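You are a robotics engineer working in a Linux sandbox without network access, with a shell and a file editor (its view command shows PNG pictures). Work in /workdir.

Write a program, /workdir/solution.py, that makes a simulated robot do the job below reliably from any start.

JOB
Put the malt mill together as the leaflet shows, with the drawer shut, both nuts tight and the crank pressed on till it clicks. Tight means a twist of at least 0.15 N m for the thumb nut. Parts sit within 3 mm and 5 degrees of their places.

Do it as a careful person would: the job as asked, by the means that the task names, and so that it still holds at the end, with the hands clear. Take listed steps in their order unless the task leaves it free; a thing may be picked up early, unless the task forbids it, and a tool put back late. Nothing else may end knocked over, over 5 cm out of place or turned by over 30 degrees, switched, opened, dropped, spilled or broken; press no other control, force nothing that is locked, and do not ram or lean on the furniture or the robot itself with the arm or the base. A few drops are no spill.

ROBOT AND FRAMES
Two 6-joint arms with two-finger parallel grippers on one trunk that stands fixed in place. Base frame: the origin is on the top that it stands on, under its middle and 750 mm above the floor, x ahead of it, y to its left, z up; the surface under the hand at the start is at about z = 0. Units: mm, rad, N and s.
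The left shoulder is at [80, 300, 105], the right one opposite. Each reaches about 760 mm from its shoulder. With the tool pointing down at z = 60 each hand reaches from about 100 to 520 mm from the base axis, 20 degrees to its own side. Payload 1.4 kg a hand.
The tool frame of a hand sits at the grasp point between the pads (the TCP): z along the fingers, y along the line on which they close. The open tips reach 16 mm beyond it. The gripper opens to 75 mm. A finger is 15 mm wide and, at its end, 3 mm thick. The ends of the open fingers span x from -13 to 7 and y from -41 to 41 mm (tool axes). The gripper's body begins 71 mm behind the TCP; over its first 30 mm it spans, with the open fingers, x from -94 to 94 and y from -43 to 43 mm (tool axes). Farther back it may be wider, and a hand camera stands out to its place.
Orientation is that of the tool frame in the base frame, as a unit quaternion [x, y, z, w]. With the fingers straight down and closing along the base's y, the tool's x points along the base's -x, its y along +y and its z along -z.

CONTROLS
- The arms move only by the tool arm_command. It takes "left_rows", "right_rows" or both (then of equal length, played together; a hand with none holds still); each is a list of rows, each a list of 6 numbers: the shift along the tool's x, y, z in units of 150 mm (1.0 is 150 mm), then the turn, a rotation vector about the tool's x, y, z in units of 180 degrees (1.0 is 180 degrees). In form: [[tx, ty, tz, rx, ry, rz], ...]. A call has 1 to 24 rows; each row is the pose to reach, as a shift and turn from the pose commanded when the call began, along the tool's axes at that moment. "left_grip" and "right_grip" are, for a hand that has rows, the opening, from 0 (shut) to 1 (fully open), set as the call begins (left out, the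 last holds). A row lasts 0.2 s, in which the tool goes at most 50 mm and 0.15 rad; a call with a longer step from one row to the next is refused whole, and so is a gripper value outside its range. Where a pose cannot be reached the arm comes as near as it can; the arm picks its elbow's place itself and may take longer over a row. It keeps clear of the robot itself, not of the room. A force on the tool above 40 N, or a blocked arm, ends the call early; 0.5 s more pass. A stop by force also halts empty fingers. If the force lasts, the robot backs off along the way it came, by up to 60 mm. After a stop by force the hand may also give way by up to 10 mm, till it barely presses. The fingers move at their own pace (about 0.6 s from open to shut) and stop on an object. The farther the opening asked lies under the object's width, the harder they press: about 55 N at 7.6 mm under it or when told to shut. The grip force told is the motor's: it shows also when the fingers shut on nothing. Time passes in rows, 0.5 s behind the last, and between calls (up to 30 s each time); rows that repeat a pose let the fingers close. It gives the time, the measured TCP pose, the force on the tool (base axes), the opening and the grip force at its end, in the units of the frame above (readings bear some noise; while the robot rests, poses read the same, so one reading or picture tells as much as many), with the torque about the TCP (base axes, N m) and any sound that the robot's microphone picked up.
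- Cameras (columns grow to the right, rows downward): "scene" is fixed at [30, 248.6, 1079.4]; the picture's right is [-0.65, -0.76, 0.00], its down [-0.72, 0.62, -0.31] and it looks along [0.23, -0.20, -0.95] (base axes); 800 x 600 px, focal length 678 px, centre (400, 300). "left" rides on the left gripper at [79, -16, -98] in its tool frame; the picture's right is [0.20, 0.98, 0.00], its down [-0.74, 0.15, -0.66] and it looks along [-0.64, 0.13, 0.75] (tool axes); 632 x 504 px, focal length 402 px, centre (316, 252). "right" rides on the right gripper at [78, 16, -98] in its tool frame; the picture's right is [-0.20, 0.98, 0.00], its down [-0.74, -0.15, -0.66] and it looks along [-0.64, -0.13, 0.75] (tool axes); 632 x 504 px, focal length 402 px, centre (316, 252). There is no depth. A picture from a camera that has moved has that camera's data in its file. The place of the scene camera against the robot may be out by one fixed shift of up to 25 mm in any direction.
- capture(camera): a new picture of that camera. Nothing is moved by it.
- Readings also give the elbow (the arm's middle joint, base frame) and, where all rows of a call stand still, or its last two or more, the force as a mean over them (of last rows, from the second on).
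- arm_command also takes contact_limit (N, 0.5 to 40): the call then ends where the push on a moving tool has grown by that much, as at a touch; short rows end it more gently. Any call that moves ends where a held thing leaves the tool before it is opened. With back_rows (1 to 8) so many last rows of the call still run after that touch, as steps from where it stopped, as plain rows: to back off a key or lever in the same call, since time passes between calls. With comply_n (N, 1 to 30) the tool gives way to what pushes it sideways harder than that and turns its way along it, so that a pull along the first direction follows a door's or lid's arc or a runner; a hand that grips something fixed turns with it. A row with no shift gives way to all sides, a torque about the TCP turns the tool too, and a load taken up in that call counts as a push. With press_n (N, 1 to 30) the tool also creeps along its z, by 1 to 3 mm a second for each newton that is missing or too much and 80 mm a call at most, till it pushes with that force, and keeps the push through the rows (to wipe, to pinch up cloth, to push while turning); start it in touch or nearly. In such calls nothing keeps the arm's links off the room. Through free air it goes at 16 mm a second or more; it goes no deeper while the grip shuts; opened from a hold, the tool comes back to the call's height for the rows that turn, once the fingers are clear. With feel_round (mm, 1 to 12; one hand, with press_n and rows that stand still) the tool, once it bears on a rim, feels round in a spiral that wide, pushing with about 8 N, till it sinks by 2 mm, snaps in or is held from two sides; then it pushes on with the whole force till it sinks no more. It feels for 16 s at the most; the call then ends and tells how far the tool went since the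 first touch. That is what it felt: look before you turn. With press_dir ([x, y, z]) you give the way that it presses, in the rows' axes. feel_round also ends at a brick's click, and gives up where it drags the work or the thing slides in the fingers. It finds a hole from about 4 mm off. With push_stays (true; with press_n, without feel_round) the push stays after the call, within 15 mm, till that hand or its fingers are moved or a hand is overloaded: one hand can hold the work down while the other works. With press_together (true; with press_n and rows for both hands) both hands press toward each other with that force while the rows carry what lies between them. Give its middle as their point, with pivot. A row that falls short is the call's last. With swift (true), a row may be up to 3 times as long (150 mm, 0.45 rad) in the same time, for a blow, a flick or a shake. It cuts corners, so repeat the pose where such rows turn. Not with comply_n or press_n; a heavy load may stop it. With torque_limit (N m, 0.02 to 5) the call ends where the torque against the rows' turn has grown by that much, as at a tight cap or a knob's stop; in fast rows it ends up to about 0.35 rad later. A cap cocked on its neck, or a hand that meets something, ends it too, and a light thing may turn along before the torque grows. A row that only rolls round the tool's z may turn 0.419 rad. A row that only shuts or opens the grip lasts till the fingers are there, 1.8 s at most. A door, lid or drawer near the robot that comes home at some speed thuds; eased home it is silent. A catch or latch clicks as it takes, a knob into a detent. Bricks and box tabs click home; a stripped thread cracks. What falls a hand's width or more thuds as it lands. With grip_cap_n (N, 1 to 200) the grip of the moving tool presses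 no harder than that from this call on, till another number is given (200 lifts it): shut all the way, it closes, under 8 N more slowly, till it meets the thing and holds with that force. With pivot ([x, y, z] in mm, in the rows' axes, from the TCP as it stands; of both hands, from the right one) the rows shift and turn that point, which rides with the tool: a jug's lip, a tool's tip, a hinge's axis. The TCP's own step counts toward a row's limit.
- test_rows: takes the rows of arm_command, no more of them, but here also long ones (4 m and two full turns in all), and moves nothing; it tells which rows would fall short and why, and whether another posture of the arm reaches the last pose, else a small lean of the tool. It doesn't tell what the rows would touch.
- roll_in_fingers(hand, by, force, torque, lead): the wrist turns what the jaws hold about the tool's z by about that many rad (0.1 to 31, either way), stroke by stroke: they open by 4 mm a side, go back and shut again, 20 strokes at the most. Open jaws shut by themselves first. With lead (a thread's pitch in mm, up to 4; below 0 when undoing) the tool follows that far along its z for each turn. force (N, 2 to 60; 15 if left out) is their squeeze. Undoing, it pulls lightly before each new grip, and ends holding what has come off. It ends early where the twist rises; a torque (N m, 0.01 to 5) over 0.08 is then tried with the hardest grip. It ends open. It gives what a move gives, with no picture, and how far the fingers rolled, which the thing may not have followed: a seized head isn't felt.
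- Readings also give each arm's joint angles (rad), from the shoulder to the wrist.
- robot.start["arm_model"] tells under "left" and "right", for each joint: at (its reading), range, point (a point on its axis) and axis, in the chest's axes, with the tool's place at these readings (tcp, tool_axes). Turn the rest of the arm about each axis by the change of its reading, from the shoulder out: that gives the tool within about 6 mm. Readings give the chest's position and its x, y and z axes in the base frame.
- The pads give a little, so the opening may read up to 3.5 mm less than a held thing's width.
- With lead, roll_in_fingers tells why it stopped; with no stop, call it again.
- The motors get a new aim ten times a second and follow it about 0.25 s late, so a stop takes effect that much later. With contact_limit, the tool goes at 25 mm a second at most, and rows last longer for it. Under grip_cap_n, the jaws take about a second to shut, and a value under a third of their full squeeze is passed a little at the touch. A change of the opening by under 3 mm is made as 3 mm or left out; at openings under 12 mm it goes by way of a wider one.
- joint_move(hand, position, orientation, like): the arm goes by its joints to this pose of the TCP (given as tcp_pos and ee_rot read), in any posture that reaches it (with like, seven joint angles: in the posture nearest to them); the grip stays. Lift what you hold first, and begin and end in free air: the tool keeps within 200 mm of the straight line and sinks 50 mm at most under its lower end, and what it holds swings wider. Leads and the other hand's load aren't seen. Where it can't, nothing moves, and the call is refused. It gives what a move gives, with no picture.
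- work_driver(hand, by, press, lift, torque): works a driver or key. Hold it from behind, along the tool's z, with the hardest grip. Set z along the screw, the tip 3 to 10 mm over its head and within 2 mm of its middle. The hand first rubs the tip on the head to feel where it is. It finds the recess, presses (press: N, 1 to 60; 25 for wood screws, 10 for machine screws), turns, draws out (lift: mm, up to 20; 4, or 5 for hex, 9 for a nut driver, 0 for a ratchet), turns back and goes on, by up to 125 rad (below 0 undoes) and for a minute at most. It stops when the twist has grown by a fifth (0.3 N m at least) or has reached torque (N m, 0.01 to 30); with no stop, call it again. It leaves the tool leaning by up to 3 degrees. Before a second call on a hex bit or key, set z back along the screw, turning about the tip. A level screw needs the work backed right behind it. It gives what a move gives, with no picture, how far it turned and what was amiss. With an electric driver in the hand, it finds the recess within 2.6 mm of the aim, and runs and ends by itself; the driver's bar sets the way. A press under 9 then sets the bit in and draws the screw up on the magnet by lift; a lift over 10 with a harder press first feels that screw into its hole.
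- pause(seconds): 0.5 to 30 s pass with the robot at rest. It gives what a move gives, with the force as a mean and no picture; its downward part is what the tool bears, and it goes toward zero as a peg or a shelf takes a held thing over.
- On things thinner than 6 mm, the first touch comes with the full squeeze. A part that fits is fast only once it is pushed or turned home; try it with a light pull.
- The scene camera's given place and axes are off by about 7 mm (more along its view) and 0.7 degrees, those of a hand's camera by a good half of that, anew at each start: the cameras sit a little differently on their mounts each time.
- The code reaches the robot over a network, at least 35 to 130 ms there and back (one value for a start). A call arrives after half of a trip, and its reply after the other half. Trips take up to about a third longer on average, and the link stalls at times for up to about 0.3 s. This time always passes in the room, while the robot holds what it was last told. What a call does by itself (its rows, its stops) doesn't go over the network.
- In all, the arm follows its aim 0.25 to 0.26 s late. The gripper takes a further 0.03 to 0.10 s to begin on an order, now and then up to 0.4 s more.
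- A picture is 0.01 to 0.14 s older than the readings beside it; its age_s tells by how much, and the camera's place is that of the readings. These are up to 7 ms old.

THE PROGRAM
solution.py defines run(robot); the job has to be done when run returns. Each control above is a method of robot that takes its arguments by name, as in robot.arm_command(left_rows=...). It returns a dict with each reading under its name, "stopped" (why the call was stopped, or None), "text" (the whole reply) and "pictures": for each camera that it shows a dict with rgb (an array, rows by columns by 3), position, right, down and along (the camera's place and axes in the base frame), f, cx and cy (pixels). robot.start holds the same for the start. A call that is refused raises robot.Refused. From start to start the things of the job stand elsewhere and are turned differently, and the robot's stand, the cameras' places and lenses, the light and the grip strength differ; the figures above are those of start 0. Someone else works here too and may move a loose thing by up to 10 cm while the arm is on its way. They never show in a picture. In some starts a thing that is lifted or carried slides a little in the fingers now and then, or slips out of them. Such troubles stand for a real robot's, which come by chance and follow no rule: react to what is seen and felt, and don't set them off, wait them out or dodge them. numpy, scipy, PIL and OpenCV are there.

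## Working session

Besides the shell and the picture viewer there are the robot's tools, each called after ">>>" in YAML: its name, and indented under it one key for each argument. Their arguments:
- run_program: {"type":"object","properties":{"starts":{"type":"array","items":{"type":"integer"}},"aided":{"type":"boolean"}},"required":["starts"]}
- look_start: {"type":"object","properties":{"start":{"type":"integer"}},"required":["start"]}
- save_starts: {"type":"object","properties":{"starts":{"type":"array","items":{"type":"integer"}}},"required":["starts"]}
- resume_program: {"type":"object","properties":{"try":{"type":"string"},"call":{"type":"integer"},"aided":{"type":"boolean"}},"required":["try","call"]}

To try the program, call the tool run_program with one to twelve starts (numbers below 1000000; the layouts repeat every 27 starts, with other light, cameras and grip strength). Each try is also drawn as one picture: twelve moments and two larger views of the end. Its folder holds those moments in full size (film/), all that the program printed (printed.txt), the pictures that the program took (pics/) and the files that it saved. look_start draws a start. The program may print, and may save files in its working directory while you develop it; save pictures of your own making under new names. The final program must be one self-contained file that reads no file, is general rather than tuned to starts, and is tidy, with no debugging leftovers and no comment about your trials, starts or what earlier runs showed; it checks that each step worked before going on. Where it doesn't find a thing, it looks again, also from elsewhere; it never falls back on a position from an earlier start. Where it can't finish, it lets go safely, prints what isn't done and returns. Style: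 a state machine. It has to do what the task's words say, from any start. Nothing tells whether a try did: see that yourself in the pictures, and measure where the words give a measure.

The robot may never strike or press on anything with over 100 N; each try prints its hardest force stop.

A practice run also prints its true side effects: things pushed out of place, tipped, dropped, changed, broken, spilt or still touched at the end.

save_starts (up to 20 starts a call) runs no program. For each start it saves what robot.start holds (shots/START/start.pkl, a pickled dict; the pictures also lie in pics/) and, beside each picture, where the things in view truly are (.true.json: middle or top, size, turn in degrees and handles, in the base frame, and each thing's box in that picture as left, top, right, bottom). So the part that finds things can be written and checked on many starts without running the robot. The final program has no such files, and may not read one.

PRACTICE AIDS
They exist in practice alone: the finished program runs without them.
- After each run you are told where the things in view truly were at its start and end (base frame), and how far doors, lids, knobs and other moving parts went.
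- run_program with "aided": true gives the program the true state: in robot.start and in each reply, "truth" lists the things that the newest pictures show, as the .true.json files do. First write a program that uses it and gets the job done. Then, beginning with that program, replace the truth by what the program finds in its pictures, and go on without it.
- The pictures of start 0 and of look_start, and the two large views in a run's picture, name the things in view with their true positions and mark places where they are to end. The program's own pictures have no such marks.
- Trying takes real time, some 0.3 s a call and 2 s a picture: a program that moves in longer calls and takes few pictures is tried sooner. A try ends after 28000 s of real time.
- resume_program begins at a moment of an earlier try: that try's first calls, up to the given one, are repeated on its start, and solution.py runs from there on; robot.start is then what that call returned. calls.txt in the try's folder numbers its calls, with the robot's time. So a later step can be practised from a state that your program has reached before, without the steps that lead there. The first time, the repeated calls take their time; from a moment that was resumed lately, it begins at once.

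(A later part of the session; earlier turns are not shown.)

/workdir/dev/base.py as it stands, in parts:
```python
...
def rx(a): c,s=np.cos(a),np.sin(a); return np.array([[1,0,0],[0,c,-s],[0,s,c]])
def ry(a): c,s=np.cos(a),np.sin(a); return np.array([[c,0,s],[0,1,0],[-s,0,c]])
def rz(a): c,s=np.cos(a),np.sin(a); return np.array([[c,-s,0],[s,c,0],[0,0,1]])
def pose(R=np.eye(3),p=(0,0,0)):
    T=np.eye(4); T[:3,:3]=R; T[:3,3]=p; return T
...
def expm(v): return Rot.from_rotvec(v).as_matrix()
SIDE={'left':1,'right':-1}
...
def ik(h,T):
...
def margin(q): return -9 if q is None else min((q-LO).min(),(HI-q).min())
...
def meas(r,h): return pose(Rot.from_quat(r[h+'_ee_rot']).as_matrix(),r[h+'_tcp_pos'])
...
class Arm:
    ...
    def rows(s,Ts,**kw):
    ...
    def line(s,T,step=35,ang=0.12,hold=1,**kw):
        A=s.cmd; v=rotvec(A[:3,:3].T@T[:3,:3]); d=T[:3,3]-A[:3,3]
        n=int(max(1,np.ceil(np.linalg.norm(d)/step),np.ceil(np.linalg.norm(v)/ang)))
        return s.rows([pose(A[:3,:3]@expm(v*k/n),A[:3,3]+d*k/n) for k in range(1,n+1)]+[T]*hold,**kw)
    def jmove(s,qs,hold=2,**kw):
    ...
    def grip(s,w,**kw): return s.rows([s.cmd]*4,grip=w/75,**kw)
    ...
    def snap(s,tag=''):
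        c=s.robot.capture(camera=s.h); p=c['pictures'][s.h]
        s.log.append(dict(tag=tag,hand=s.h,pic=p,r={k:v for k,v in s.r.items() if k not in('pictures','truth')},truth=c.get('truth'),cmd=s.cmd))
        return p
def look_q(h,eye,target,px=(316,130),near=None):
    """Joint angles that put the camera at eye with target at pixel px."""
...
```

```bash
cd /workdir; cat dev/base.py; cat dev/shape.py
```

```text
import numpy as np, pickle, os, sys, time, cv2
from scipy.spatial.transform import Rotation as Rot
np.set_printoptions(precision=2,suppress=True,linewidth=170)
def rx(a): c,s=np.cos(a),np.sin(a); return np.array([[1,0,0],[0,c,-s],[0,s,c]])
def ry(a): c,s=np.cos(a),np.sin(a); return np.array([[c,0,s],[0,1,0],[-s,0,c]])
def rz(a): c,s=np.cos(a),np.sin(a); return np.array([[c,-s,0],[s,c,0],[0,0,1]])
def pose(R=np.eye(3),p=(0,0,0)):
    T=np.eye(4); T[:3,:3]=R; T[:3,3]=p; return T
def inv(T): return pose(T[:3,:3].T,-T[:3,:3].T@T[:3,3])
def rotvec(R): return Rot.from_matrix(R).as_rotvec()
def expm(v): return Rot.from_rotvec(v).as_matrix()
SIDE={'left':1,'right':-1}
LO=np.array([-2.583,-1.536,0.035,-1.536,0.035,-2.059]); HI=np.array([3.019,2.059,3.054,1.536,3.107,2.059])
def fk(h,q):
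    s=-SIDE[h]
    T=pose(rz(s*q[0]),(60,-300*s,105))@pose(ry(q[1]),(20,0,0))@pose(ry(q[2]),(0,0,264))@pose(ry(q[3]),(-60,0,245))
    return T@pose(rx(s*(q[4]-np.pi/2))@rz(s*q[5]),(0,0,74))@pose(p=(44,0,166.3))
def ik(h,T):
    s=-SIDE[h]
    W=(T@[-44,0,-166.3,1])[:3]-[60,-300*s,105]
    yaw=np.arctan2(W[1],W[0])
    M=rz(-yaw)@T[:3,:3]
    a=-np.arcsin(np.clip(M[1,2],-1,1)); pitch=np.arctan2(M[0,2],M[2,2])
    if pitch<-1: pitch+=2*np.pi
    roll=np.arctan2(M[1,0],M[1,1])
    x=np.hypot(W[0],W[1])-20-74*np.sin(pitch); z=W[2]-74*np.cos(pitch)
    L2=np.hypot(60,245); off=np.arctan2(60,245)
    c=(x*x+z*z-264**2-L2**2)/(2*264*L2)
    if abs(c)>1: return None
    e=np.arccos(c); q2=np.arctan2(x,z)-np.arctan2(L2*np.sin(e),264+L2*np.cos(e)); q3=e+off
    return np.array([s*yaw,q2,q3,pitch-q2-q3,s*a+np.pi/2,s*roll])
def margin(q): return -9 if q is None else min((q-LO).min(),(HI-q).min())
def cam_pose(p): return pose(np.array([p['right'],p['down'],p['along']]).T,p['position'])
def meas(r,h): return pose(Rot.from_quat(r[h+'_ee_rot']).as_matrix(),r[h+'_tcp_pos'])
def joints(r,h): return np.array(r[h+'_joint angles'])[[0,1,3,4,5,6]]
def mount(h):
    s=SIDE[h]; R=np.array([[0.2*s,0.98,0],[-0.74,0.15*s,-0.66],[-0.64,0.13*s,0.75]]).T
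    u,_,v=np.linalg.svd(R); return pose(u@v,(78.5,-16*s,-98))
DOWN=ry(np.pi)
class Arm:
    def __init__(s,robot,h):
        s.robot=robot; s.h=h; s.r=robot.start; s.cmd=meas(s.r,h); s.log=[]
    def rows(s,Ts,**kw):
        for i in range(0,len(Ts),24):
            rows=[]
            for T in Ts[i:i+24]:
                D=inv(s.cmd)@T; rows.append([float(v) for v in np.r_[D[:3,3]/150,rotvec(D[:3,:3])/np.pi]])
            k=dict(kw); k[s.h+'_rows']=rows
            if 'grip' in k: k[s.h+'_grip']=k.pop('grip')
            s.r=s.robot.arm_command(**k); s.cmd=T
            extra={a:b for a,b in s.r.items() if a not in s.robot.start and 'joints allow' not in a and 'mean force' not in a}
            if s.r['stopped'] or extra: print('  !',s.r['stopped'],extra)
            if s.r['stopped']: s.cmd=meas(s.r,s.h); break
        return s.r
    def line(s,T,step=35,ang=0.12,hold=1,**kw):
        A=s.cmd; v=rotvec(A[:3,:3].T@T[:3,:3]); d=T[:3,3]-A[:3,3]
        n=int(max(1,np.ceil(np.linalg.norm(d)/step),np.ceil(np.linalg.norm(v)/ang)))
        return s.rows([pose(A[:3,:3]@expm(v*k/n),A[:3,3]+d*k/n) for k in range(1,n+1)]+[T]*hold,**kw)
    def jmove(s,qs,hold=2,**kw):
        q0=ik(s.h,s.cmd); Ts=[]; last=s.cmd
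        for q1 in qs:
            fine=[fk(s.h,q0+(q1-q0)*u) for u in np.linspace(0,1,200)]
            for T in fine:
                D=inv(last)@T
                if np.linalg.norm(D[:3,3])>35 or np.linalg.norm(rotvec(D[:3,:3]))>0.12: Ts.append(T); last=T
            q0=q1; Ts.append(fine[-1]); last=fine[-1]
        return s.rows(Ts+[Ts[-1]]*hold,**kw)
    def grip(s,w,**kw): return s.rows([s.cmd]*4,grip=w/75,**kw)
    def err(s):
        M=meas(s.r,s.h); return np.r_[M[:3,3]-s.cmd[:3,3],np.degrees(rotvec(M[:3,:3]@s.cmd[:3,:3].T))]
    def snap(s,tag=''):
        c=s.robot.capture(camera=s.h); p=c['pictures'][s.h]
        s.log.append(dict(tag=tag,hand=s.h,pic=p,r={k:v for k,v in s.r.items() if k not in('pictures','truth')},truth=c.get('truth'),cmd=s.cmd))
        return p
def look_q(h,eye,target,px=(316,130),near=None):
    """Joint angles that put the camera at eye with target at pixel px."""
    eye=np.array(eye,float); d=np.array(target,float)-eye; d/=np.linalg.norm(d)
    c=np.array([(px[0]-316)/401.5,(px[1]-252)/401.5,1]); c/=np.linalg.norm(c)
    R0=Rot.align_vectors([d],[c])[0].as_matrix(); best=(-1e9,None)
    for a in np.arange(0,6.28,0.05):
        T=pose(expm(d*a)@R0,eye)@inv(mount(h)); q=ik(h,T); m=margin(q)
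        if m>0.05:
            sc=min(m,0.4)*100+T[2,3]*0.5
            if sc>best[0]: best=(sc,q)
    return best[1]
from base import *
from scipy.spatial import ConvexHull, cKDTree
F=401.5
def box(x,y,z,mat): return np.array([[a,b,c] for a in x for b in y for c in z],float),mat,False
def rod(axis,profile,mat,at=(0,0),n=20):
    a=(np.arange(n)+.5)*2*np.pi/n; k=2/(1+np.cos(np.pi/n))
    P=np.array([[at[0]+k*r*np.cos(t),at[1]+k*r*np.sin(t),h] for h,r in profile for t in a])
    return P[:,{'z':[0,1,2],'x':[2,0,1],'y':[0,2,1]}[axis]],mat,True
def hull(P,mat): return np.array(P,float),mat,False
class Shape:
    def __init__(s,solids,rings=(),step=2.0):
        s.solids=solids; planes=[]; rows=[]; base=0
        for k,(V,mat,smooth) in enumerate(solids):
            eq=ConvexHull(V).equations
            eq=eq[[i for i in range(len(eq)) if not (np.abs(eq[:i]-eq[i])@[1,1,1,.01]<1e-4).any()]]
            planes.append(eq); on=np.abs(V@eq[:,:3].T+eq[:,3])<1e-3
            for i,j in zip(*np.nonzero(np.triu(on.T.astype(int)@on>=2,1))):
                v=np.nonzero(on[:,i]&on[:,j])[0]; d=np.cross(eq[i,:3],eq[j,:3]); t=V[v]@d; a,b=v[t.argmin()],v[t.argmax()]
                L=np.linalg.norm(V[b]-V[a]); n=max(1,round(L/step))
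                if L<.3: continue
                soft=eq[i,:3]@eq[j,:3]>(0.8 if smooth else .95)
                for f in (np.arange(n)+.5)/n: rows.append(np.r_[V[a]+f*(V[b]-V[a]),(V[b]-V[a])/L,eq[i,:3],eq[j,:3],soft,L/n,base+a,base+b,f])
            base+=len(V)
        s.planes=np.vstack(planes).astype(np.float32); s.first=np.cumsum([0]+[len(p) for p in planes[:-1]])
        s.mats=np.array([m for _,m,_ in solids]); E=np.array(rows)
        a=(np.arange(12)+.5)*np.pi/6; u=E[:,6:9]; w=np.cross(E[:,3:6],u)
        ring=E[:,None,:3]+.25*(np.cos(a)[:,None]*u[:,None]+np.sin(a)[:,None]*w[:,None])
        d=s.depths(ring.reshape(-1,3)); inside=(d.min(1)<0).reshape(-1,12); mat=s.mats[d.argmin(1)].reshape(-1,12)
        mixed=np.array([len(set(m[i]))>1 for m,i in zip(mat,inside)]); own=np.arccos(np.clip((E[:,6:9]*E[:,9:12]).sum(1),-1,1))
        n=inside.sum(1); keep=(n<12)&((n!=6)|mixed|(own<.7))
        E=E[keep]
        dup={j for i,j in cKDTree(E[:,:3]).query_pairs(.45*step) if abs(E[i,3:6]@E[j,3:6])>.999 and np.linalg.norm(np.cross(E[i,:3]-E[j,:3],E[i,3:6]))<.05 and not E[i,12]}
        E=np.delete(E,list(dup),0)
        for c,nrm,r in rings:
            c,nrm=np.array(c,float),np.array(nrm,float); u=np.cross(nrm,[.3,.5,.8]); u/=np.linalg.norm(u); w=np.cross(nrm,u); m=max(12,int(6.3*r/step))
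            E=np.vstack([E]+[np.r_[c+r*(u*np.cos(t)+w*np.sin(t)),w*np.cos(t)-u*np.sin(t),nrm,nrm,0,6.3*r/m,-1,-1,0] for t in np.arange(m)*2*np.pi/m])
        s.E=E; s.V=np.vstack([v for v,_,_ in solids]); s.centre=(s.V.min(0)+s.V.max(0))/2; s.radius=np.linalg.norm(s.V-s.centre,axis=1).max()
    def depths(s,P):
        return np.maximum.reduceat(P.astype(np.float32)@s.planes[:,:3].T+s.planes[:,3],s.first,axis=1)
    def hits(s,eye,P,grow=-.12):
        """per ray and solid: entry fraction along eye->P (inf on a miss)"""
        a=(s.planes[:,:3]@eye+s.planes[:,3]-grow).astype(np.float32); d=(P-eye).astype(np.float32)@s.planes[:,:3].T
        with np.errstate(divide='ignore',invalid='ignore'): t=-a/d
        t0=np.maximum.reduceat(np.where(d<0,t,0),s.first,axis=1); t1=np.minimum.reduceat(np.where(d>=0,t,np.inf),s.first,axis=1)
        return np.where(t0<t1,t0,np.inf)
    def outline(s,T,blockers=()):
        eye=inv(T)[:3,3]; E=s.E; v=eye-E[:,:3]; f1=(v*E[:,6:9]).sum(1)>0; f2=(v*E[:,9:12]).sum(1)>0
        c=E[:,:3]@T[:3,:3].T+T[:3,3]; uv=c[:,:2]/np.maximum(c[:,2:],1)*F
        I=np.nonzero(np.where(E[:,12]>0,f1!=f2,f1|f2)&(c[:,2]>25)&(abs(uv[:,0])<312)&(abs(uv[:,1])<248))[0]
        if len(I): I=I[s.hits(eye,E[I,:3]).min(1)>=1]
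        for B,TB,grow in blockers:
            if len(I): M=inv(TB); I=I[B.hits(M[:3,3],c[I]@M[:3,:3].T+M[:3,3],grow).min(1)>=1]
        return I
def project(T,P,D):
    """pixels, image normals, and d(normal offset)/d(camera point)"""
    c=P@T[:3,:3].T+T[:3,3]; d=D@T[:3,:3].T; x=c[:,:2]/c[:,2:]
    t=d[:,:2]-x*d[:,2:]; L=np.linalg.norm(t,axis=1,keepdims=True)+1e-9; n=np.c_[-t[:,1],t[:,0]]/L
    g=np.c_[n,-(n*x).sum(1)]*F/c[:,2:]
    return x*F+[315.5,251.5],n,g,(L*F/c[:,2:])[:,0]
def prep(rgb): return cv2.GaussianBlur(np.sqrt(rgb.astype(np.float32)+6)*16,(0,0),.7)
def profiles(img,uv,n,reach):
    s=np.arange(-reach-.5,reach+.6,.5); t=np.c_[n[:,1],-n[:,0]]; acc=0
    for k in (-1.5,0,1.5):
        p=(uv[:,None]+s[:,None]*n[:,None]+k*t[:,None]).astype(np.float32)
        acc=acc+cv2.remap(img,p[...,0],p[...,1],cv2.INTER_LINEAR,borderMode=cv2.BORDER_REPLICATE)
    return np.linalg.norm(acc[:,2:]-acc[:,:-2],axis=2)/3
def peaks(G,reach):
    a,b,c=G[:,:-2],G[:,1:-1],G[:,2:]; pk=(b>a)&(b>=c)&(b>2)
    pos=np.arange(-reach+.5,reach,.5)+.25*np.where(pk,(a-c)/np.minimum(a-2*b+c,-1e-6),0)
    return pos,np.where(pk,b/(b+6),0)
def nearest(pos,st,sig,pred=0):
    w=st*np.exp(-.5*((pos-np.reshape(pred,(-1,1)))/sig)**2); k=w.argmax(1); i=np.arange(len(k))
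    return pos[i,k],w[i,k]**2/(w.sum(1)+.05)
def draw(im,S,T,col=(0,0,255),scale=1,blockers=()):
    I=S.outline(T,blockers)
    if not len(I): return
    uv=project(T,S.E[I,:3],S.E[I,3:6])[0]
    for p in (uv+.5)*scale: im[int(np.clip(p[1],0,im.shape[0]-1)),int(np.clip(p[0],0,im.shape[1]-1))]=col; cv2.circle(im,(int(p[0]),int(p[1])),1 if scale>=2 else 0,col,-1)
```

```bash
cd /workdir; cat dev/models0.py; cat dev/dimfit.py; cat dev/errfit.py dev/errfit2.py; cat dev/mont.py; cat solution.py
```

```text
from shape import *
D=dict(fz=76,fb=8,fc=66,fw=73,fr=50,fox=43,foy=32,cx0=43,cx1=66,cy=47,cz=139,sy=17,sw=5.5,sx=60,sz=110,ry0=32,ry1=41,ry2=47,rz0=84,rz1=96,stx=54,str=3.5,
 rl=40,rr=16,pr=5,cl0=90,cl1=94,clr=8,
 ct=12,pgy=17,pgw=4.5,pgx=4.5,pgo=0,chr=4,
 nr=10.8,nh=3.5,
 hl=20,hr=11,a0=14,a1=20,aw=6,kl=75,kr=9,ae=82,
 dx=71,dy0=-51,dy1=51,dz=52,dt=6,db=5,df=-59,dfx=75,dfz0=0,dfz1=55,dk0=-71,dk1=-79,dkr=9,dks=4,dkz=28,dkx=0,
 ht=3,hx=42,hy=40,hz0=62,hz1=92,hz2=129,
 lt=8,lp=56,lz=-6,lkr=11,lk0=20,lk1=32,lks=6,
 b1=11,b2=10,b3=32,b4=2.8,b5=2.6,b6=16,b7=17,b8=23,b9=5,ba=26,bb=5,bc=45,bd=125,be=-40,bf=-110,rch=1.5,tr=4.5,ncr=7,ncz=-2.5,hc=1,kc=3,kcl=6,k1=78,pe=59,de=105)
def frame(d):
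    g='green';w='wood'; S=[box((-85,85),(-60,60),(0,d['fb']),w),box((-85,85),(d['fr'],60),(0,d['fz']),w)]
    for s in(-1,1):
        X=lambda a,b:(s*a,s*b)
        S+=[box(X(d['fw'],85),(-60,60),(0,d['fz']),w),box(X(d['fox'],85),(-60,60),(d['fc'],d['fz']),w),box((-85,85),X(d['foy'],60),(d['fc'],d['fz']),w)]
        cx=X(d['cx0'],d['cx1']); Z=(d['fz'],d['cz'])
        S+=[box(cx,(-d['cy'],d['cy']),(d['fz'],d['sz']),g),box(cx,(d['sy']+d['sw'],d['cy']),Z,g),box(cx,(-d['cy'],-d['sy']-d['sw']),Z,g),box(cx,(d['sw']-d['sy'],d['sy']-d['sw']),Z,g),
            box(X(d['sx'],d['cx1']),(-d['cy'] if s<0 else 0,d['cy']),Z,g),
            box((-d['cx0']-1,d['cx0']+1),X(d['ry0'],d['ry2']),(d['fz'],d['rz0']),g),box((-d['cx0']-1,d['cx0']+1),X(d['ry1'],d['ry2']),(d['fz'],d['rz1']),g),
            rod('z',[(d['cz'],d['str']),(154,d['str'])],'steel',(s*d['stx'],0),12)]
    return S,()
def roller(d,end=59):
    S=[rod('x',[(-d['rl'],d['rr']-d['rch']),(d['rch']-d['rl'],d['rr']),(d['rl']-d['rch'],d['rr']),(d['rl'],d['rr']-d['rch'])],'steel'),rod('x',[(-59,d['pr']),(59 if end==59 else d['cl0'],d['pr'])],'steel',n=12)]
    if end>59: S+=[rod('x',[(d['cl0'],d['clr']),(d['cl1'],d['clr'])],'brass',n=12),rod('x',[(d['cl1'],d['tr']),(105,d['tr'])],'steel',n=12)]
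    return S,()
def cap(d): return [box((-11,11),(-44,44),(0,d['ct']),'green')]+[box((d['pgo']-d['pgx'],d['pgo']+d['pgx']),(s*d['pgy']-d['pgw'],s*d['pgy']+d['pgw']),(d['ct']-32,0),'brass') for s in(-1,1)],[((0,0,d['ct']),(0,0,1),d['chr']),((0,0,0),(0,0,-1),d['chr'])]
def nut(d): return [rod('z',[(d['ncz'],d['nr']),(7.5,d['nr'])],'brass'),rod('z',[(-7.5,d['ncr']),(d['ncz'],d['ncr'])],'brass')],[((0,0,7.5*s),(0,0,s),d['nh']) for s in(-1,1)]
def crank(d): return [rod('x',[(0,d['hr']),(d['hl'],d['hr'])],'green'),box((d['a0'],d['a1']),(-d['aw'],d['aw']),(-d['ae'],0),'green'),rod('x',[(d['a1'],d['kr']-d['kc']),(d['a1']+d['kcl'],d['kr']),(78-d['kcl'],d['kr']),(78,d['kr']-d['kc'])],'pine',(0,-d['kl']))],[((0,0,0),(-1,0,0),5)]
def drawer(d):
    p='pine'; X=(-d['dx'],d['dx']); Y=(d['dy0'],d['dy1']); Z=(0,d['dz'])
    return [box(X,Y,(0,d['db']),p),box(X,(d['dy1']-d['dt'],d['dy1']),Z,p),box((-d['dfx'],d['dfx']),(d['df'],d['dy0']),(d['dfz0'],d['dfz1']),p)]+[box((s*d['dx'],s*(d['dx']-d['dt'])),Y,Z,p) for s in(-1,1)]+[
      rod('y',[(d['dk0'],d['dks']),(d['df'],d['dks'])],'brass',(d['dkx'],d['dkz']),12),rod('y',[(d['dk1'],d['dkr']),(d['dk0'],d['dkr'])],'brass',(d['dkx'],d['dkz']))],()
def hopper(d):
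    S=[]; t=d['ht']; lv=[(d['hx'],d['hy'],d['hz0']),(d['hx'],d['hy'],d['hz1']),(60,60,d['hz2']),(60,60,143)]
    for s in(-1,1):
        for k in range(3):
            S.append(hull([[u*(x-i),s*(y-i),z] for x,y,z in lv[k:k+2] for u in(-1,1) for i in(0,t)],'tin'))
            S.append(hull([[s*(x-i),u*(y-i),z] for x,y,z in lv[k:k+2] for u in(-1,1) for i in(0,t)],'tin'))
        S.append(box((-d['hx'],d['hx']),(s*d['hy'],s*(d['hy']-t)),(0,d['hz0']),'tin'))
    return S,()
def lid(d): return [box((-63,63),(-63,63),(0,d['lt']),'pine'),box((-d['lp'],d['lp']),(-d['lp'],d['lp']),(d['lz'],0),'pine'),rod('z',[(d['lt'],d['lks']),(d['lk0'],d['lks'])],'wood',n=12),rod('z',[(d['lk0'],d['lkr']),(d['lk1'],d['lkr'])],'wood')],()
def rboard(d):
    S=[box((-120,120),(-150,150),(0,8),'board')]
    for x in(-75,-20): S+=[box((x-d['b1'],x+d['b1']),(90-d['b2'],90+d['b2']),(8,d['b3']),'pine'),rod('z',[(d['b3'],d['b4']),(40,d['b4'])],'pine',(x,90),12)]
    for y in(-50,-110): S+=[rod('z',[(8,d['b5']),(d['b6'],d['b5'])],'pine',(-75,y),12)]
    for x in(-8,57):
        for y in(-60,-110): S+=[box((x+s*d['b7'],x+s*d['b8']),(y-d['b9'],y+d['b9']),(8,d['ba']),'pine') for s in(-1,1)]+[box((x-d['b8'],x+d['b8']),(y-d['b9'],y+d['b9']),(8,14),'pine')]
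    return S,()
def hboard(d): return [box((-150,150),(-150,150),(0,8),'board')]+[box((x-d['bb'],x+d['bb']),(d['bc'],d['bd']),(8,17),'pine') for x in(d['be'],d['bf'])],()
Z=lambda a,p:pose(rz(np.radians(a)),p)
OBJ={'frame':(frame,Z(-97,(286,-31,0))),'short':(roller,Z(-2,(251,-263,30))),'drive':(lambda d:roller(d,105),Z(-2,(272,-328,30))@pose(p=(-23,0,0))),
 'cap1':(cap,Z(-107,(370,-248,28))),'cap2':(cap,Z(-94,(444,-167,28))),'nut1':(nut,Z(0,(454,-214,15.5))),'nut2':(nut,Z(0,(332,-180,15.5))),
 'crank':(crank,Z(-92,(424,-346,19))@pose(rx(np.pi/2))@pose(p=(-39,0,36.5))),'drawer':(drawer,Z(-81,(266,233,8))@pose(p=(0,14,0))),'hopper':(hopper,Z(-81,(434,213,8))),
 'rboard':(rboard,Z(-92,(336,-273,0))),'hboard':(hboard,Z(-81,(343,275,0))),'lid':(lid,Z(-154,(400,509,6)))}
from models0 import *
import models0
from mont import mont
log=pickle.load(open('../comb/log.pkl','rb')); C0=pickle.load(open('../comb/cams0.pkl','rb'))
def gmask(h):
    m=np.full((504,632),255,np.uint8)
    P=np.array([[0,430],[60,340],[190,200],[220,200],[240,410],[310,410],[320,440],[470,440],[415,160],[435,155],[490,210],[632,310],[632,504],[0,504]])
    if h=='left': P=np.c_[632-P[:,0],P[:,1]+8]; P[-2:,1]=504
    cv2.fillPoly(m,[P.astype(np.int32)],0); return m
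MASK={h:gmask(h) for h in SIDE}; names=list(OBJ)
st=pickle.load(open('../comb/fit.pkl','rb')) if os.path.exists('../comb/fit.pkl') else dict(C=list(C0),O={n:OBJ[n][1] for n in names},D={})
for k,v in D.items(): st['D'].setdefault(k,v)
def seen(i,n): return n!='lid' or any('lid' in t['name'] and t['centre'][1]>490 for t in log[i]['truth'])
def verts(n,d): return np.vstack([v for v,_,_ in OBJ[n][0](d)[0]])
def fit(sigs,dims,cams=True,only=None):
    keys=list(dims); nd=len(keys); no=len(names); N=nd+6*no+6*len(log)
    for sig in sigs:
        d=st['D']; SH={n:Shape(*OBJ[n][0](d)) for n in names}; dP={}
        for n in names:
            E=SH[n].E; a,b,f=E[:,14].astype(int),E[:,15].astype(int),E[:,16:17]; V=verts(n,d); dP[n]={}; r0=OBJ[n][0](d)[1]
            for j,k in enumerate(keys):
                d2=dict(d); d2[k]+=1; dV=verts(n,d2)-V; r1=OBJ[n][0](d2)[1]
                if abs(dV).max()>0 or r1!=r0:
                    m=dV[a]*(1-f)+dV[b]*f; rg=a<0; m[rg]=0
                    for (c0,n0,q0),(c1,_,q1) in zip(r0,r1):
                        w=rg&(E[:,6:9]@np.array(n0)>.9); m[w]=np.subtract(c1,c0)+(E[w,:3]-c0)/q0*(q1-q0)
                    dP[n][j]=m
        H=np.zeros((N,N)); g=np.zeros(N); tot={n:[0,0] for n in names}; reach=int(2.5*sig+2)
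        for i,e in enumerate(log):
            img=prep(e['pic']['rgb']); Ci=inv(st['C'][i])
            for o,n in enumerate(names):
                if not seen(i,n) or (only and n not in only): continue
                T=Ci@st['O'][n]; S=SH[n]
                I=S.outline(T,[(SH[m],Ci@st['O'][m],0) for m in names if m!=n and seen(i,m) and 'board' not in m])
                if len(I)<8: continue
                uv,nn,gg,L=project(T,S.E[I,:3],S.E[I,3:6]); k=MASK[e['hand']][uv[:,1].astype(int),uv[:,0].astype(int)]>0
                if k.sum()<8: continue
                I,uv,nn,gg,L=I[k],uv[k],nn[k],gg[k],L[k]
                r,w=nearest(*peaks(profiles(img,uv,nn,reach),reach),sig); tot[n][0]+=(abs(r)[w>.1]<.7).sum(); tot[n][1]+=len(r)
                w=w*np.minimum(L*S.E[I,13]/4,1)/max(sig,1)**2
                go=gg@T[:3,:3]; c=S.E[I,:3]@T[:3,:3].T+T[:3,3]
                J=np.hstack([go,np.cross(S.E[I,:3],go),-gg,-np.cross(c,gg)]+[(dP[n][j][I]*go).sum(1,keepdims=True) for j in dP[n]])
                ix=np.r_[nd+6*o+np.arange(6),nd+6*no+6*i+np.arange(6),list(dP[n])].astype(int)
                H[np.ix_(ix,ix)]+=J.T@(w[:,None]*J); g[ix]+=J.T@(w*r)
            ix=nd+6*no+6*i+np.arange(6); pw=np.r_[[1/3**2]*3,[1/.015**2]*3]*(1 if cams else 1e6); Dl=inv(st['C'][i])@C0[i]
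            H[ix,ix]+=pw; g[ix]+=pw*np.r_[Dl[:3,3],rotvec(Dl[:3,:3])]*cams
        ix=np.arange(nd+6*no); H[ix,ix]+=np.r_[[1]*nd,np.tile([.3,.3,.3,300,300,300],no)]
        x=np.linalg.solve(H,g)
        for j,k in enumerate(keys): d[k]+=float(x[j])
        for o,n in enumerate(names): v=x[nd+6*o:][:6]; st['O'][n]=st['O'][n]@pose(expm(v[3:]),v[:3])
        for i in range(len(log)): v=x[nd+6*no+6*i:][:6]; st['C'][i]=st['C'][i]@pose(expm(v[3:]),v[:3])
    print({n:round(float(a/max(b,1)),2) for n,(a,b) in tot.items()}); print({k:round(st['D'][k],1) for k in keys})
    pickle.dump(st,open('../comb/fit.pkl','wb'))
def show(n,count,size=400,cols=4,out='../m0.png',raw=False,skip=0):
    S=Shape(*OBJ[n][0](st['D']),step=1.5); c=[]
    for i,e in enumerate(log):
        if not seen(i,n): continue
        T=inv(st['C'][i])@st['O'][n]; I=S.outline(T)
        if len(I)<10: continue
        uv=project(T,S.E[I,:3],S.E[I,3:6])[0]; k=MASK[e['hand']][uv[:,1].astype(int),uv[:,0].astype(int)]>0
        allv=S.V@T[:3,:3].T+T[:3,3]; allv=allv[:,:2]/allv[:,2:]*F; fr=((abs(allv)<[316,252]).all(1)).mean()
        c.append([(k.mean()*fr)**3/np.linalg.norm(T[:3,3])*(1.3 if e['hand']=='right' else 1),i,T,uv,inv(T)[:3,3]-S.centre])
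    ims=[]
    for q in range(count+skip):
        c.sort(key=lambda a:-a[0]); _,i,T,uv,v=c.pop(0)
        for a in c: a[0]*=min(1,.2+np.linalg.norm(a[4]/np.linalg.norm(a[4])-v/np.linalg.norm(v)))
        if q<skip: continue
        m=(uv.min(0)+uv.max(0))/2; h=(uv.max(0)-uv.min(0)).max()/2+8; sc=size/2/h
        A=np.array([[sc,0,size/2-sc*m[0]],[0,sc,size/2-sc*m[1]]]); im=cv2.warpAffine(log[i]['pic']['rgb'][:,:,::-1],A,(size,size),flags=cv2.INTER_CUBIC); im=(255*(im/255)**.7).astype(np.uint8)
        if not raw:
            for p in uv@A[:,:2].T+A[:,2]: im[int(round(p[1])):int(round(p[1]))+2,int(round(p[0])):int(round(p[0]))+2]=(0,0,255)
        cv2.putText(im,str(i),(3,15),0,.5,(0,255,255)); ims.append(im)
    if out: mont(ims,cols,out)
    return ims
from scipy.ndimage import gaussian_filter1d
def cem(J,pos,stg,cov,reach,rng=np.random.default_rng(0),w=None):
    n=len(J); resp=np.zeros((n,4*reach+1),np.float32); resp[:,2:-2]=stg[:,1:-1]**2; mean=np.zeros(6); L=np.linalg.cholesky(cov); Pi=np.linalg.inv(cov); rows=np.arange(n)*resp.shape[1]
    w=np.ones(n) if w is None else w
    for it in range(9):
        spread=np.median(np.linalg.norm(J@L,axis=1)); s=max(.6,.35*spread)
        k=np.exp(-.5*(np.arange(-int(5*s),int(5*s)+1)/2/s)**2); R=np.zeros_like(resp)
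        for j,a in enumerate(k): R=np.maximum(R,a*np.roll(resp,j-len(k)//2,1))
        X=mean+rng.normal(size=(1500,6))@L.T; idx=np.clip(np.rint(2*(X@J.T+reach)),0,4*reach).astype(int)
        sc=R.ravel()[idx+rows]@w-.25*((X@Pi)*X).sum(1); el=X[np.argsort(-sc)[:60]]
        mean=el.mean(0); L=np.linalg.cholesky(np.cov(el.T)*1.3+cov*1e-5)
    return mean
def recam(which,only,sd=(2,.012)):
    SH={n:Shape(*OBJ[n][0](st['D']),step=3) for n in names}
    for i in which:
        e=log[i]; img=prep(e['pic']['rgb']); Ci=inv(st['C'][i]); A=[]
        for n in only:
            if not seen(i,n): continue
            T=Ci@st['O'][n]; S=SH[n]; I=S.outline(T,[(SH[m],Ci@st['O'][m],0) for m in names if m!=n and seen(i,m) and 'board' not in m])
            if not len(I): continue
            uv,nn,gg,L=project(T,S.E[I,:3],S.E[I,3:6]); c=S.E[I,:3]@T[:3,:3].T+T[:3,3]; k=MASK[e['hand']][uv[:,1].astype(int),uv[:,0].astype(int)]>0
            A.append(np.c_[uv,nn,-gg,-np.cross(c,gg),np.minimum(L*S.E[I,13]/5,1)][k])
        A=np.vstack(A) if A else []
        if len(A)<30: continue
        A=A[::1+len(A)//500]
        v=cem(A[:,4:10],*peaks(profiles(img,A[:,:2],A[:,2:4],20),20),np.diag([sd[0]**2]*3+[sd[1]**2]*3),20,w=A[:,10]); st['C'][i]=st['C'][i]@pose(expm(v[3:]),v[:3])
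def reobj(n,sd=(3,.04),reach=20):
    SH={m:Shape(*OBJ[m][0](st['D']),step=3) for m in names}; S=SH[n]; A=[]; PS=[]; ST=[]
    for i,e in enumerate(log):
        if not seen(i,n): continue
        Ci=inv(st['C'][i]); T=Ci@st['O'][n]
        if np.linalg.norm(T[:3,3])>330: continue
        I=S.outline(T,[(SH[m],Ci@st['O'][m],0) for m in names if m!=n and seen(i,m) and 'board' not in m])
        if not len(I): continue
        uv,nn,gg,L=project(T,S.E[I,:3],S.E[I,3:6]); go=gg@T[:3,:3]; k=(MASK[e['hand']][uv[:,1].astype(int),uv[:,0].astype(int)]>0)&(np.random.rand(len(I))<60/len(S.E))
        if not k.any(): continue
        p,s_=peaks(profiles(prep(e['pic']['rgb']),uv[k],nn[k],reach),reach); A.append(np.c_[go,np.cross(S.E[I,:3],go)][k]); PS.append(p); ST.append(s_)
    v=cem(np.vstack(A),np.vstack(PS),np.vstack(ST),np.diag([sd[0]**2]*3+[sd[1]**2]*3),reach); st['O'][n]=st['O'][n]@pose(expm(v[3:]),v[:3]); print(n,v[:3],np.degrees(v[3:]))
from base import *
from scipy.optimize import least_squares
def chain(h,q,tw=None):
    s=-SIDE[h]; Ts=[]
    steps=[pose(rz(s*q[0]),(60,-300*s,105)),pose(ry(q[1]),(20,0,0)),pose(ry(q[2]),(0,0,264)),pose(ry(q[3]),(-60,0,245)),pose(rx(s*(q[4]-np.pi/2)),(0,0,74)),pose(rz(s*q[5]))]
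    T=np.eye(4)
    for S in steps: T=T@S; Ts.append(T)
    ax=[s*Ts[0][:3,2],Ts[1][:3,1],Ts[2][:3,1],Ts[3][:3,1],s*Ts[4][:3,0],s*Ts[5][:3,2]]
    return Ts,ax
def torque(h,q):
    Ts,ax=chain(h,q); coms=[(1,(0,0,132),1.4),(2,(-50,0,125),1.0),(3,(-10,0,50),.45),(4,(0,0,10),.4),(5,(10,0,70),.7)]
    t=np.zeros(6)
    for k,c,m in coms:
        p=(Ts[k]@np.r_[c,1])[:3]
        for j in range(k+1): t[j]+=ax[j]@np.cross(p-Ts[j][:3,3],[0,0,-9.81e-3*m])
    return t
if __name__=='__main__':
  for run in sys.argv[1:]:
    log=pickle.load(open(run+'/log.pkl','rb')); S=pickle.load(open(run+'/sfm.pkl','rb'))
    for h in SIDE:
        I=[i for i,e in enumerate(log) if e['hand']==h and S['cnt'][i]>100]
        Q=np.array([ik(h,meas(log[i]['r'],h)) for i in I]); M=np.mean([inv(meas(log[i]['r'],h))@cam_pose(log[i]['pic']) for i in I],0)
        u,_,v=np.linalg.svd(M[:3,:3]); M[:3,:3]=u@v
        Q=np.array([ik(h,pose(S['R0'][i],S['P0'][i])@inv(M)) for i in I])
        dq=np.array([np.sign(joints(log[i]['r'],h)-joints(log[i-1]['r'],h)) for i in I])
        tau=np.array([torque(h,q) for q in Q])
        def res(x,mode):
            G=pose(expm(x[:3]*.01),x[3:6]); out=[]
            for k,i in enumerate(I):
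                q=Q[k]+np.radians(x[7:13])
                if 'c' in mode: q=q+np.radians(x[19:25]*tau[k])
                if 'b' in mode: q=q+np.radians(x[25:31]*np.tanh(tau[k]/0.03))
                if 'd' in mode: q=q+np.radians(x[31:37]*dq[k])
                if 'g' in mode: q=q+np.radians(x[37:43]*(Q[k]-Q.mean(0)))
                T=fk(h,q)@M@pose(expm(np.radians(x[13:16])),x[16:19])
                O=G@pose(S['R'][i],S['P'][i]*(1+x[6]*.01))
                out.append(np.r_[(O[:3,3]-T[:3,3]),200*rotvec(O[:3,:3]@T[:3,:3].T)])
            return np.r_[np.ravel(out),x[:3]*.3,x[3:6]*.03,x[6:]*0.05]
        for mode in ('','c','cb','cbd','cbdg'):
            f=least_squares(res,np.zeros(43),args=(mode,),loss='soft_l1',max_nfev=15); r=f.fun[:6*len(I)].reshape(-1,6); x=f.x
            print(run[-7:],h,mode,'rms mm',np.sqrt((r[:,:3]**2).mean(0)),'deg',np.degrees(np.sqrt((r[:,3:]**2).mean(0))/200))
            if mode in('','cbdg'): print('    G',x[:7],'off',x[7:13],'mount',x[13:19]); 
            if mode=='cbdg': print('    c',x[19:25],'b',x[25:31],'d',x[31:37],'g',x[37:43])
from errfit import *
log=pickle.load(open('../comb/log.pkl','rb')); st=pickle.load(open('../comb/fit.pkl','rb'))
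for h in SIDE:
    I=[i for i,e in enumerate(log) if e['hand']==h and e['tag'] in('v','frame')]
    M=np.mean([inv(meas(log[i]['r'],h))@cam_pose(log[i]['pic']) for i in I],0); u,_,v=np.linalg.svd(M[:3,:3]); M[:3,:3]=u@v
    rows=[];Y=[];Q=[]
    for i in I:
        C=cam_pose(log[i]['pic']); u,_,v=np.linalg.svd(C[:3,:3]); C[:3,:3]=u@v
        q=ik(h,C@inv(M)); Ts,ax=chain(h,q); tau=torque(h,q); p=C[:3,3]; O=st['C'][i]; Q.append(q)
        tw=lambda a,o:np.r_[np.cross(a,p-o),a*200]*np.pi/180; sh=lambda a:np.r_[a,0,0,0]
        Jq=[tw(ax[j],Ts[j][:3,3]) for j in range(6)]; dq=np.sign(joints(log[i]['r'],h)-joints(log[i-1]['r'],h))
        f=dict(off=Jq,mount=[tw(a,p) for a in C[:3,:3].T]+[sh(a) for a in C[:3,:3].T],base=[tw(a,Ts[0][:3,3]) for a in np.eye(3)[:2]]+[sh(a) for a in np.eye(3)],
          comp=[Jq[j]*tau[j] for j in range(1,6)],play=[Jq[j]*np.tanh(tau[j]/.02) for j in range(3,6)],dirn=[Jq[j]*dq[j] for j in range(6)],
          sin=[Jq[j]*g(q[j]) for j in range(6) for g in(np.sin,np.cos)],sin2=[Jq[j]*g(2*q[j]) for j in range(6) for g in(np.sin,np.cos)],
          axes=[tw(a,Ts[j][:3,3]) for j in range(1,5) for a in Ts[j][:3,:3].T],links=[sh(a) for j in range(0,5) for a in Ts[j][:3,:3].T])
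        rows.append(f); Y.append(np.r_[O[:3,3]-p,200*rotvec(O[:3,:3]@C[:3,:3].T)])
    Y=np.array(Y); print(h,len(I),'raw',np.sqrt((Y**2).mean(0)))
    for mode in('','comp','comp play','comp dirn','comp sin','comp axes','comp links','comp sin sin2','comp axes links','comp play dirn sin axes links'):
        ks=['off','mount','base']+mode.split(); A=np.vstack([np.array([v for k in ks for v in f[k]]).T for f in rows]); w=np.ones(len(A))
        for _ in range(8):
            x=np.linalg.solve(A.T@(w[:,None]*A)+.1*np.eye(A.shape[1]),A.T@(w*Y.ravel())); r=Y.ravel()-A@x; w=1/(1+r**2/2)
        print(f'{mode:32s}',1.48*np.median(abs(r.reshape(-1,6)),0))
        if mode in('comp','comp play dirn sin axes links'):
            o=0
            for k in ks: n=len(rows[0][k]); print('      ',k,x[o:o+n]); o+=n
import sys,pickle,cv2,numpy as np
def mont(ims,cols,out,scale=1.0):
    ims=[cv2.resize(i,None,fx=scale,fy=scale,interpolation=cv2.INTER_CUBIC if scale>1 else cv2.INTER_AREA) for i in ims]
    H=max(i.shape[0] for i in ims); W=max(i.shape[1] for i in ims)
    ims=[cv2.copyMakeBorder(i,0,H-i.shape[0],0,W-i.shape[1],cv2.BORDER_CONSTANT) for i in ims]
    while len(ims)%cols: ims.append(np.zeros_like(ims[0]))
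    cv2.imwrite(out,np.vstack([np.hstack(ims[i:i+cols]) for i in range(0,len(ims),cols)]))
if __name__=='__main__':
    log=pickle.load(open(sys.argv[1]+'/log.pkl','rb')); cols=int(sys.argv[2]); sc=float(sys.argv[3]); tags=sys.argv[4:]
    ims=[]
    for i,e in enumerate(log):
        if not tags or e['tag'] in tags or str(i) in tags:
            im=np.ascontiguousarray(e['pic']['rgb'][:,:,::-1]); cv2.putText(im,f"{i} {e['tag']}",(5,495),0,0.6,(0,255,255),1); ims.append(im)
    mont(ims,cols,'/workdir/m0.png',sc)
import sys; sys.path.insert(0,'/workdir/dev')
from base import *
def run(robot):
    rng=np.random.default_rng(2)
    R=Arm(robot,'right'); L=Arm(robot,'left')
    upT=lambda h:pose(ry(np.pi-0.7),(330,300*SIDE[h],280))
    R.line(upT('right'),hold=3); L.line(upT('left'),hold=3)
    tr=robot.start['truth']
    def free(T):
        pts=np.array([T@[x,y,z,1] for x,y,z in [(a,b,c) for a in(-94,0,94) for b in(-75,0,75) for c in (-71,-130)]+[(0,b,c) for b in(-50,50) for c in (16,-30)]])[:,:3]
        if pts[:,2].min()<75 or pts[:,0].max()>540 or np.hypot(pts[:,0],pts[:,1]).min()<110: return False
        for t in tr:
            if t['name'] in('malt mill frame','mill hopper'):
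                if ((np.hypot(*(pts[:,:2]-t['centre'][:2]).T)<130)&(pts[:,2]<185)).any(): return False
        return True
    for A,names in ((R,['frame','drive','crank','cap','nut']),(L,['frame','hopper','drawer','lid'])):
        for name in names:
            c=[t for t in tr if t['name'].endswith(name) or t['name'].startswith(name)]; views=[]
            for _ in range(200000):
                F=c[len(views)%len(c)]['centre']; big=name in('frame','hopper')
                d=rng.normal(size=3); d[2]=abs(d[2])*.8; d/=np.linalg.norm(d); eye=F+d*(rng.uniform(200,330) if big else rng.uniform(150,240))
                cc=np.array([rng.uniform(-.2,.2),rng.uniform(-.35,-.2),1]); cc/=np.linalg.norm(cc)
                T=pose(expm(d*rng.uniform(0,6.28))@Rot.align_vectors([-d],[cc])[0].as_matrix(),eye)@inv(mount(A.h)); q=ik(A.h,T)
                if margin(q)<0.05 or not free(T) or T[2,2]>0.1: continue
                if any(np.linalg.norm(d-v[1])<.4 for v in views if v[2]==F): continue
                q0=ik(A.h,upT(A.h))
                if all(free(fk(A.h,q0+(q-q0)*u)) for u in np.linspace(0,1,15)): views.append((q,d,F))
                if len(views)>=(10 if big else 8) or _>15000: break
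            q=ik(A.h,A.cmd); views=[v[0] for v in views]
            while views:
                q1=views.pop(int(np.argmin([np.abs(v-q).sum() for v in views])))
                ok=all(free(fk(A.h,q+(q1-q)*u)) for u in np.linspace(0,1,15))
                A.jmove([q1] if ok else [ik(A.h,upT(A.h)),q1]); q=q1; A.snap(name)
        A.jmove([ik(A.h,upT(A.h))])
    pickle.dump(R.log+L.log,open('log.pkl','wb'))
```

View /workdir/start0/pics/000_scene.png

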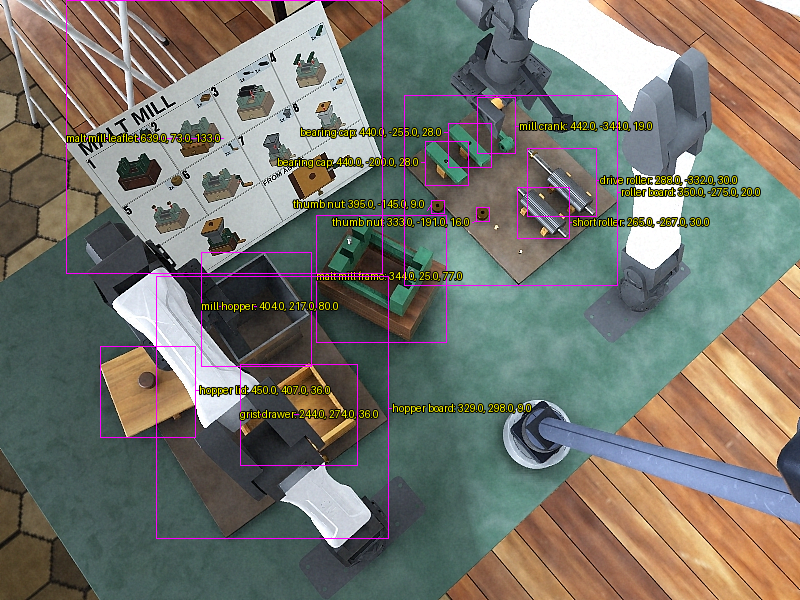

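```bash
cd /workdir; python3 dev/mont.py comb 3 0.66 0 5 12 20 100 130; cat shots/0/pics/*scene*.true.json 2>/dev/null | head -c 1500; ls shots/0 shots/0/pics; cat tab.py
```

```text
{"time_s": 0.0, "things": [{"name": "malt mill frame", "centre": [344.0, 25.0, 77.0], "size": [170.0, 120.0, 154.0], "yaw": 21.0, "tilt": 0, "foot_top_z": [0.0, 154.0], "box": [316, 215, 446, 342]}, {"name": "short roller", "centre": [265.0, -267.0, 30.0], "size": [32.0, 32.0, 118.0], "yaw": -90.0, "tilt": 90, "foot_top_z": [11.0, 48.0], "box": [517, 187, 569, 238]}, {"name": "drive roller", "centre": [288.0, -332.0, 30.0], "size": [32.0, 32.0, 164.0], "yaw": -90.0, "tilt": 90, "foot_top_z": [11.0, 48.0], "box": [527, 148, 596, 216]}, {"name": "bearing cap", "centre": [440.0, -200.0, 28.0], "size": [22.0, 88.0, 32.0], "yaw": -90.0, "tilt": 0, "foot_top_z": [12.0, 44.0], "box": [425, 141, 468, 185]}, {"name": "bearing cap", "centre": [440.0, -255.0, 28.0], "size": [22.0, 88.0, 32.0], "yaw": -90.0, "tilt": 0, "foot_top_z": [12.0, 44.0], "box": [448, 123, 491, 167]}, {"name": "mill hopper", "centre": [404.0, 217.0, 80.0], "size": [120.0, 120.0, 143.0], "yaw": -94.0, "tilt": 0, "foot_top_z": [8.0, 151.0], "box": [201, 252, 311, 366]}, {"name": "hopper lid", "centre": [450.0, 407.0, 36.0], "size": [126.0, 126.0, 38.0], "yaw": -103.0, "tilt": 0, "foot_top_z": [17.0, 55.0], "box": [100, 346, 195, 437]}, {"name": "grist drawer", "centre": [244.0, 274.0, 36.0], "size": [150.0, 138.0, 55.0], "yaw": -94.0, "tilt": 0, "foot_top_z": [8.0, 63.0], "box": [240, 364, 357, 465]}, {"name": "thumb nut", "centre": [395.0, -145.0, 9.0], "size": [22.0, 21.0, 15.0], "yaw": 5.0, "tilt": 14, "foot_topshots/0:
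pics
start.pkl

shots/0/pics:
000_left.json
000_left.png
000_left.true.json
000_right.json
000_right.png
000_right.true.json
000_scene.json
000_scene.png
000_scene.true.json
import json,pickle,collections
rows=collections.defaultdict(list)
for i in range(40):
    seen={}
    for c in ('scene','left','right'):
        for t in json.load(open(f'shots/{i}/pics/000_{c}.true.json'))['things']:
            seen[(t['name'],tuple(t['centre']))]=t
    for t in seen.values():
        rows[t['name']].append((i,t))
for n,l in rows.items():
    print(n, l[0][1]['size'])
    for i,t in l:
        if i<29: print('  ',i,[int(v) for v in t['centre']],'yaw',t['yaw'],'tilt',t['tilt'],t['foot_top_z'],{k:v for k,v in t.items() if k not in('name','centre','size','yaw','tilt','foot_top_z','box')} or '', '' if t['size']==l[0][1]['size'] else t['size'])
for i in range(40):
    d=pickle.load(open(f'shots/{i}/start.pkl','rb'))
    s=d['pictures']['scene']
    print(i,s['position'],s['f'],d['left_tcp_pos'],d['right_tcp_pos'],d['pictures']['left']['f'],d['pictures']['right']['f'],d['chest position'])
```

View /workdir/m0.png

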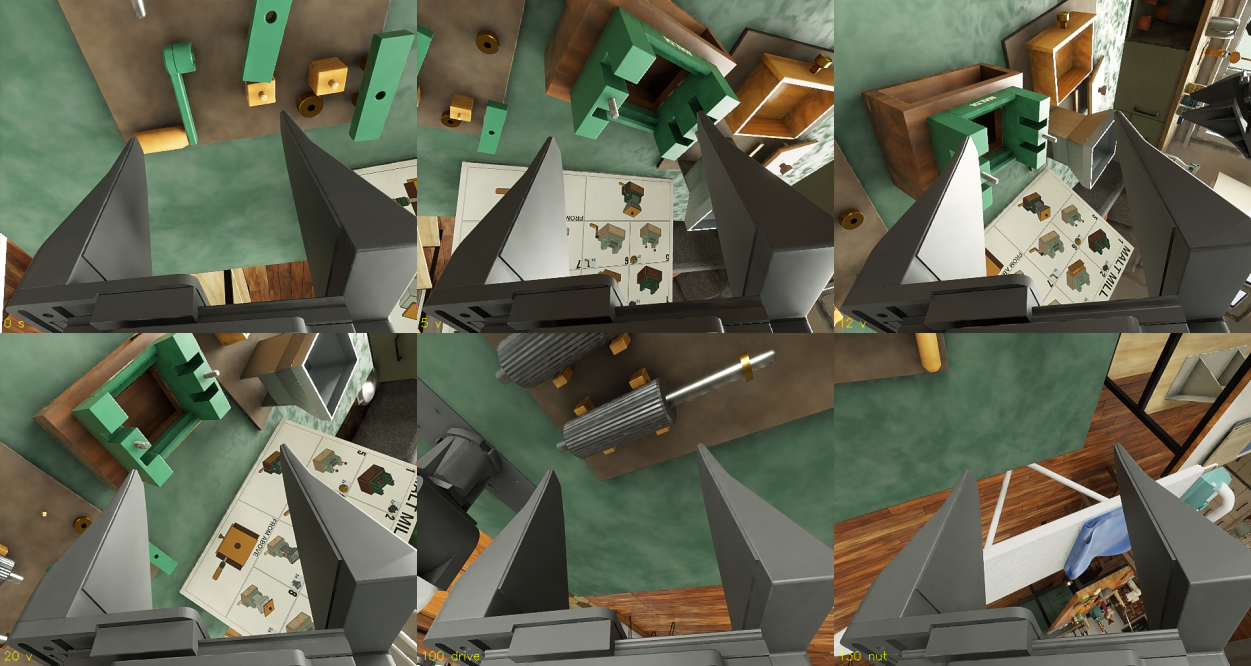

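```bash
cd /workdir; cat > solution.py <<'EOF'
import sys; sys.path.insert(0,'/workdir/dev')
from base import *
def run(robot):
    rng=np.random.default_rng(2)
    R=Arm(robot,'right'); L=Arm(robot,'left')
    upT=lambda h:pose(ry(np.pi-0.7),(330,300*SIDE[h],280))
    R.line(upT('right'),hold=3); L.line(upT('left'),hold=3)
    def jm(A,T):
        A.r=robot.joint_move(hand=A.h,position=[float(v) for v in T[:3,3]],orientation=[float(v) for v in Rot.from_matrix(T[:3,:3]).as_quat()]); A.cmd=T
    # lag data
    lag=[]
    T0=pose(ry(np.pi-0.25),(330,-300,200)); jm(R,T0); lag.append(('jm',ik('right',R.cmd),ik('right',meas(R.r,'right')),R.r))
    print(R.r['text'][:900])
    for ax in range(3):
        for s in [1]*6+[-1]*10+[1]*4:
            T=R.cmd.copy(); T[ax,3]+=s*.7; R.rows([T,T]); lag.append((f'a{ax}',ik('right',R.cmd),ik('right',meas(R.r,'right')),R.r))
    for k in range(40):
        T=T0@pose(expm(rng.normal(size=3)*.05),rng.normal(size=3)*10); R.line(T,hold=k%3); lag.append(('r',ik('right',R.cmd),ik('right',meas(R.r,'right')),R.r))
        if k<6: R.r=robot.pause(seconds=2); lag.append(('p',ik('right',R.cmd),ik('right',meas(R.r,'right')),R.r))
    pickle.dump(lag,open('lag.pkl','wb'))
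    jm(R,pose(ry(np.pi-0.1)@rz(0),(200,-420,150)))
    for w in (75,60,45,30,20,10,0):
        R.grip(w); R.snap('own'); print(w,R.r['right_gripper_width'],R.r['right_grasp_force'],R.r['t'])
    jm(R,upT('right'))
    # the left camera looks at the right gripper
    for w in (75,20):
      R.grip(w)
      for Rg in (rx(-np.pi/2)@rz(np.pi/2), rx(-np.pi/2), ry(np.pi/2+.5)@rz(0),ry(np.pi/2+.5)@rz(1.57),ry(np.pi/2+.5)@rz(-1.57), rx(-np.pi/2)@rz(-np.pi/2), rx(-np.pi/2)@rz(np.pi), rz(.8)@ry(2.0)@rz(1.0), rz(.8)@ry(2.0)@rz(-1.0),rz(.8)@ry(2.0)):
        T=pose(Rg,(360,-90,260))
        if margin(ik('right',T))<.03: print('skip'); continue
        R.jmove([ik('right',T)])
        for eye in ((330,130,400),(440,120,330)):
            q=look_q('left',eye,(T@[0,0,-50,1])[:3],px=(316,120))
            if q is None: print('noq'); continue
            L.jmove([q]); L.snap('other')
    pickle.dump(R.log+L.log,open('log.pkl','wb'))
EOF
```

```text
(no output)
```

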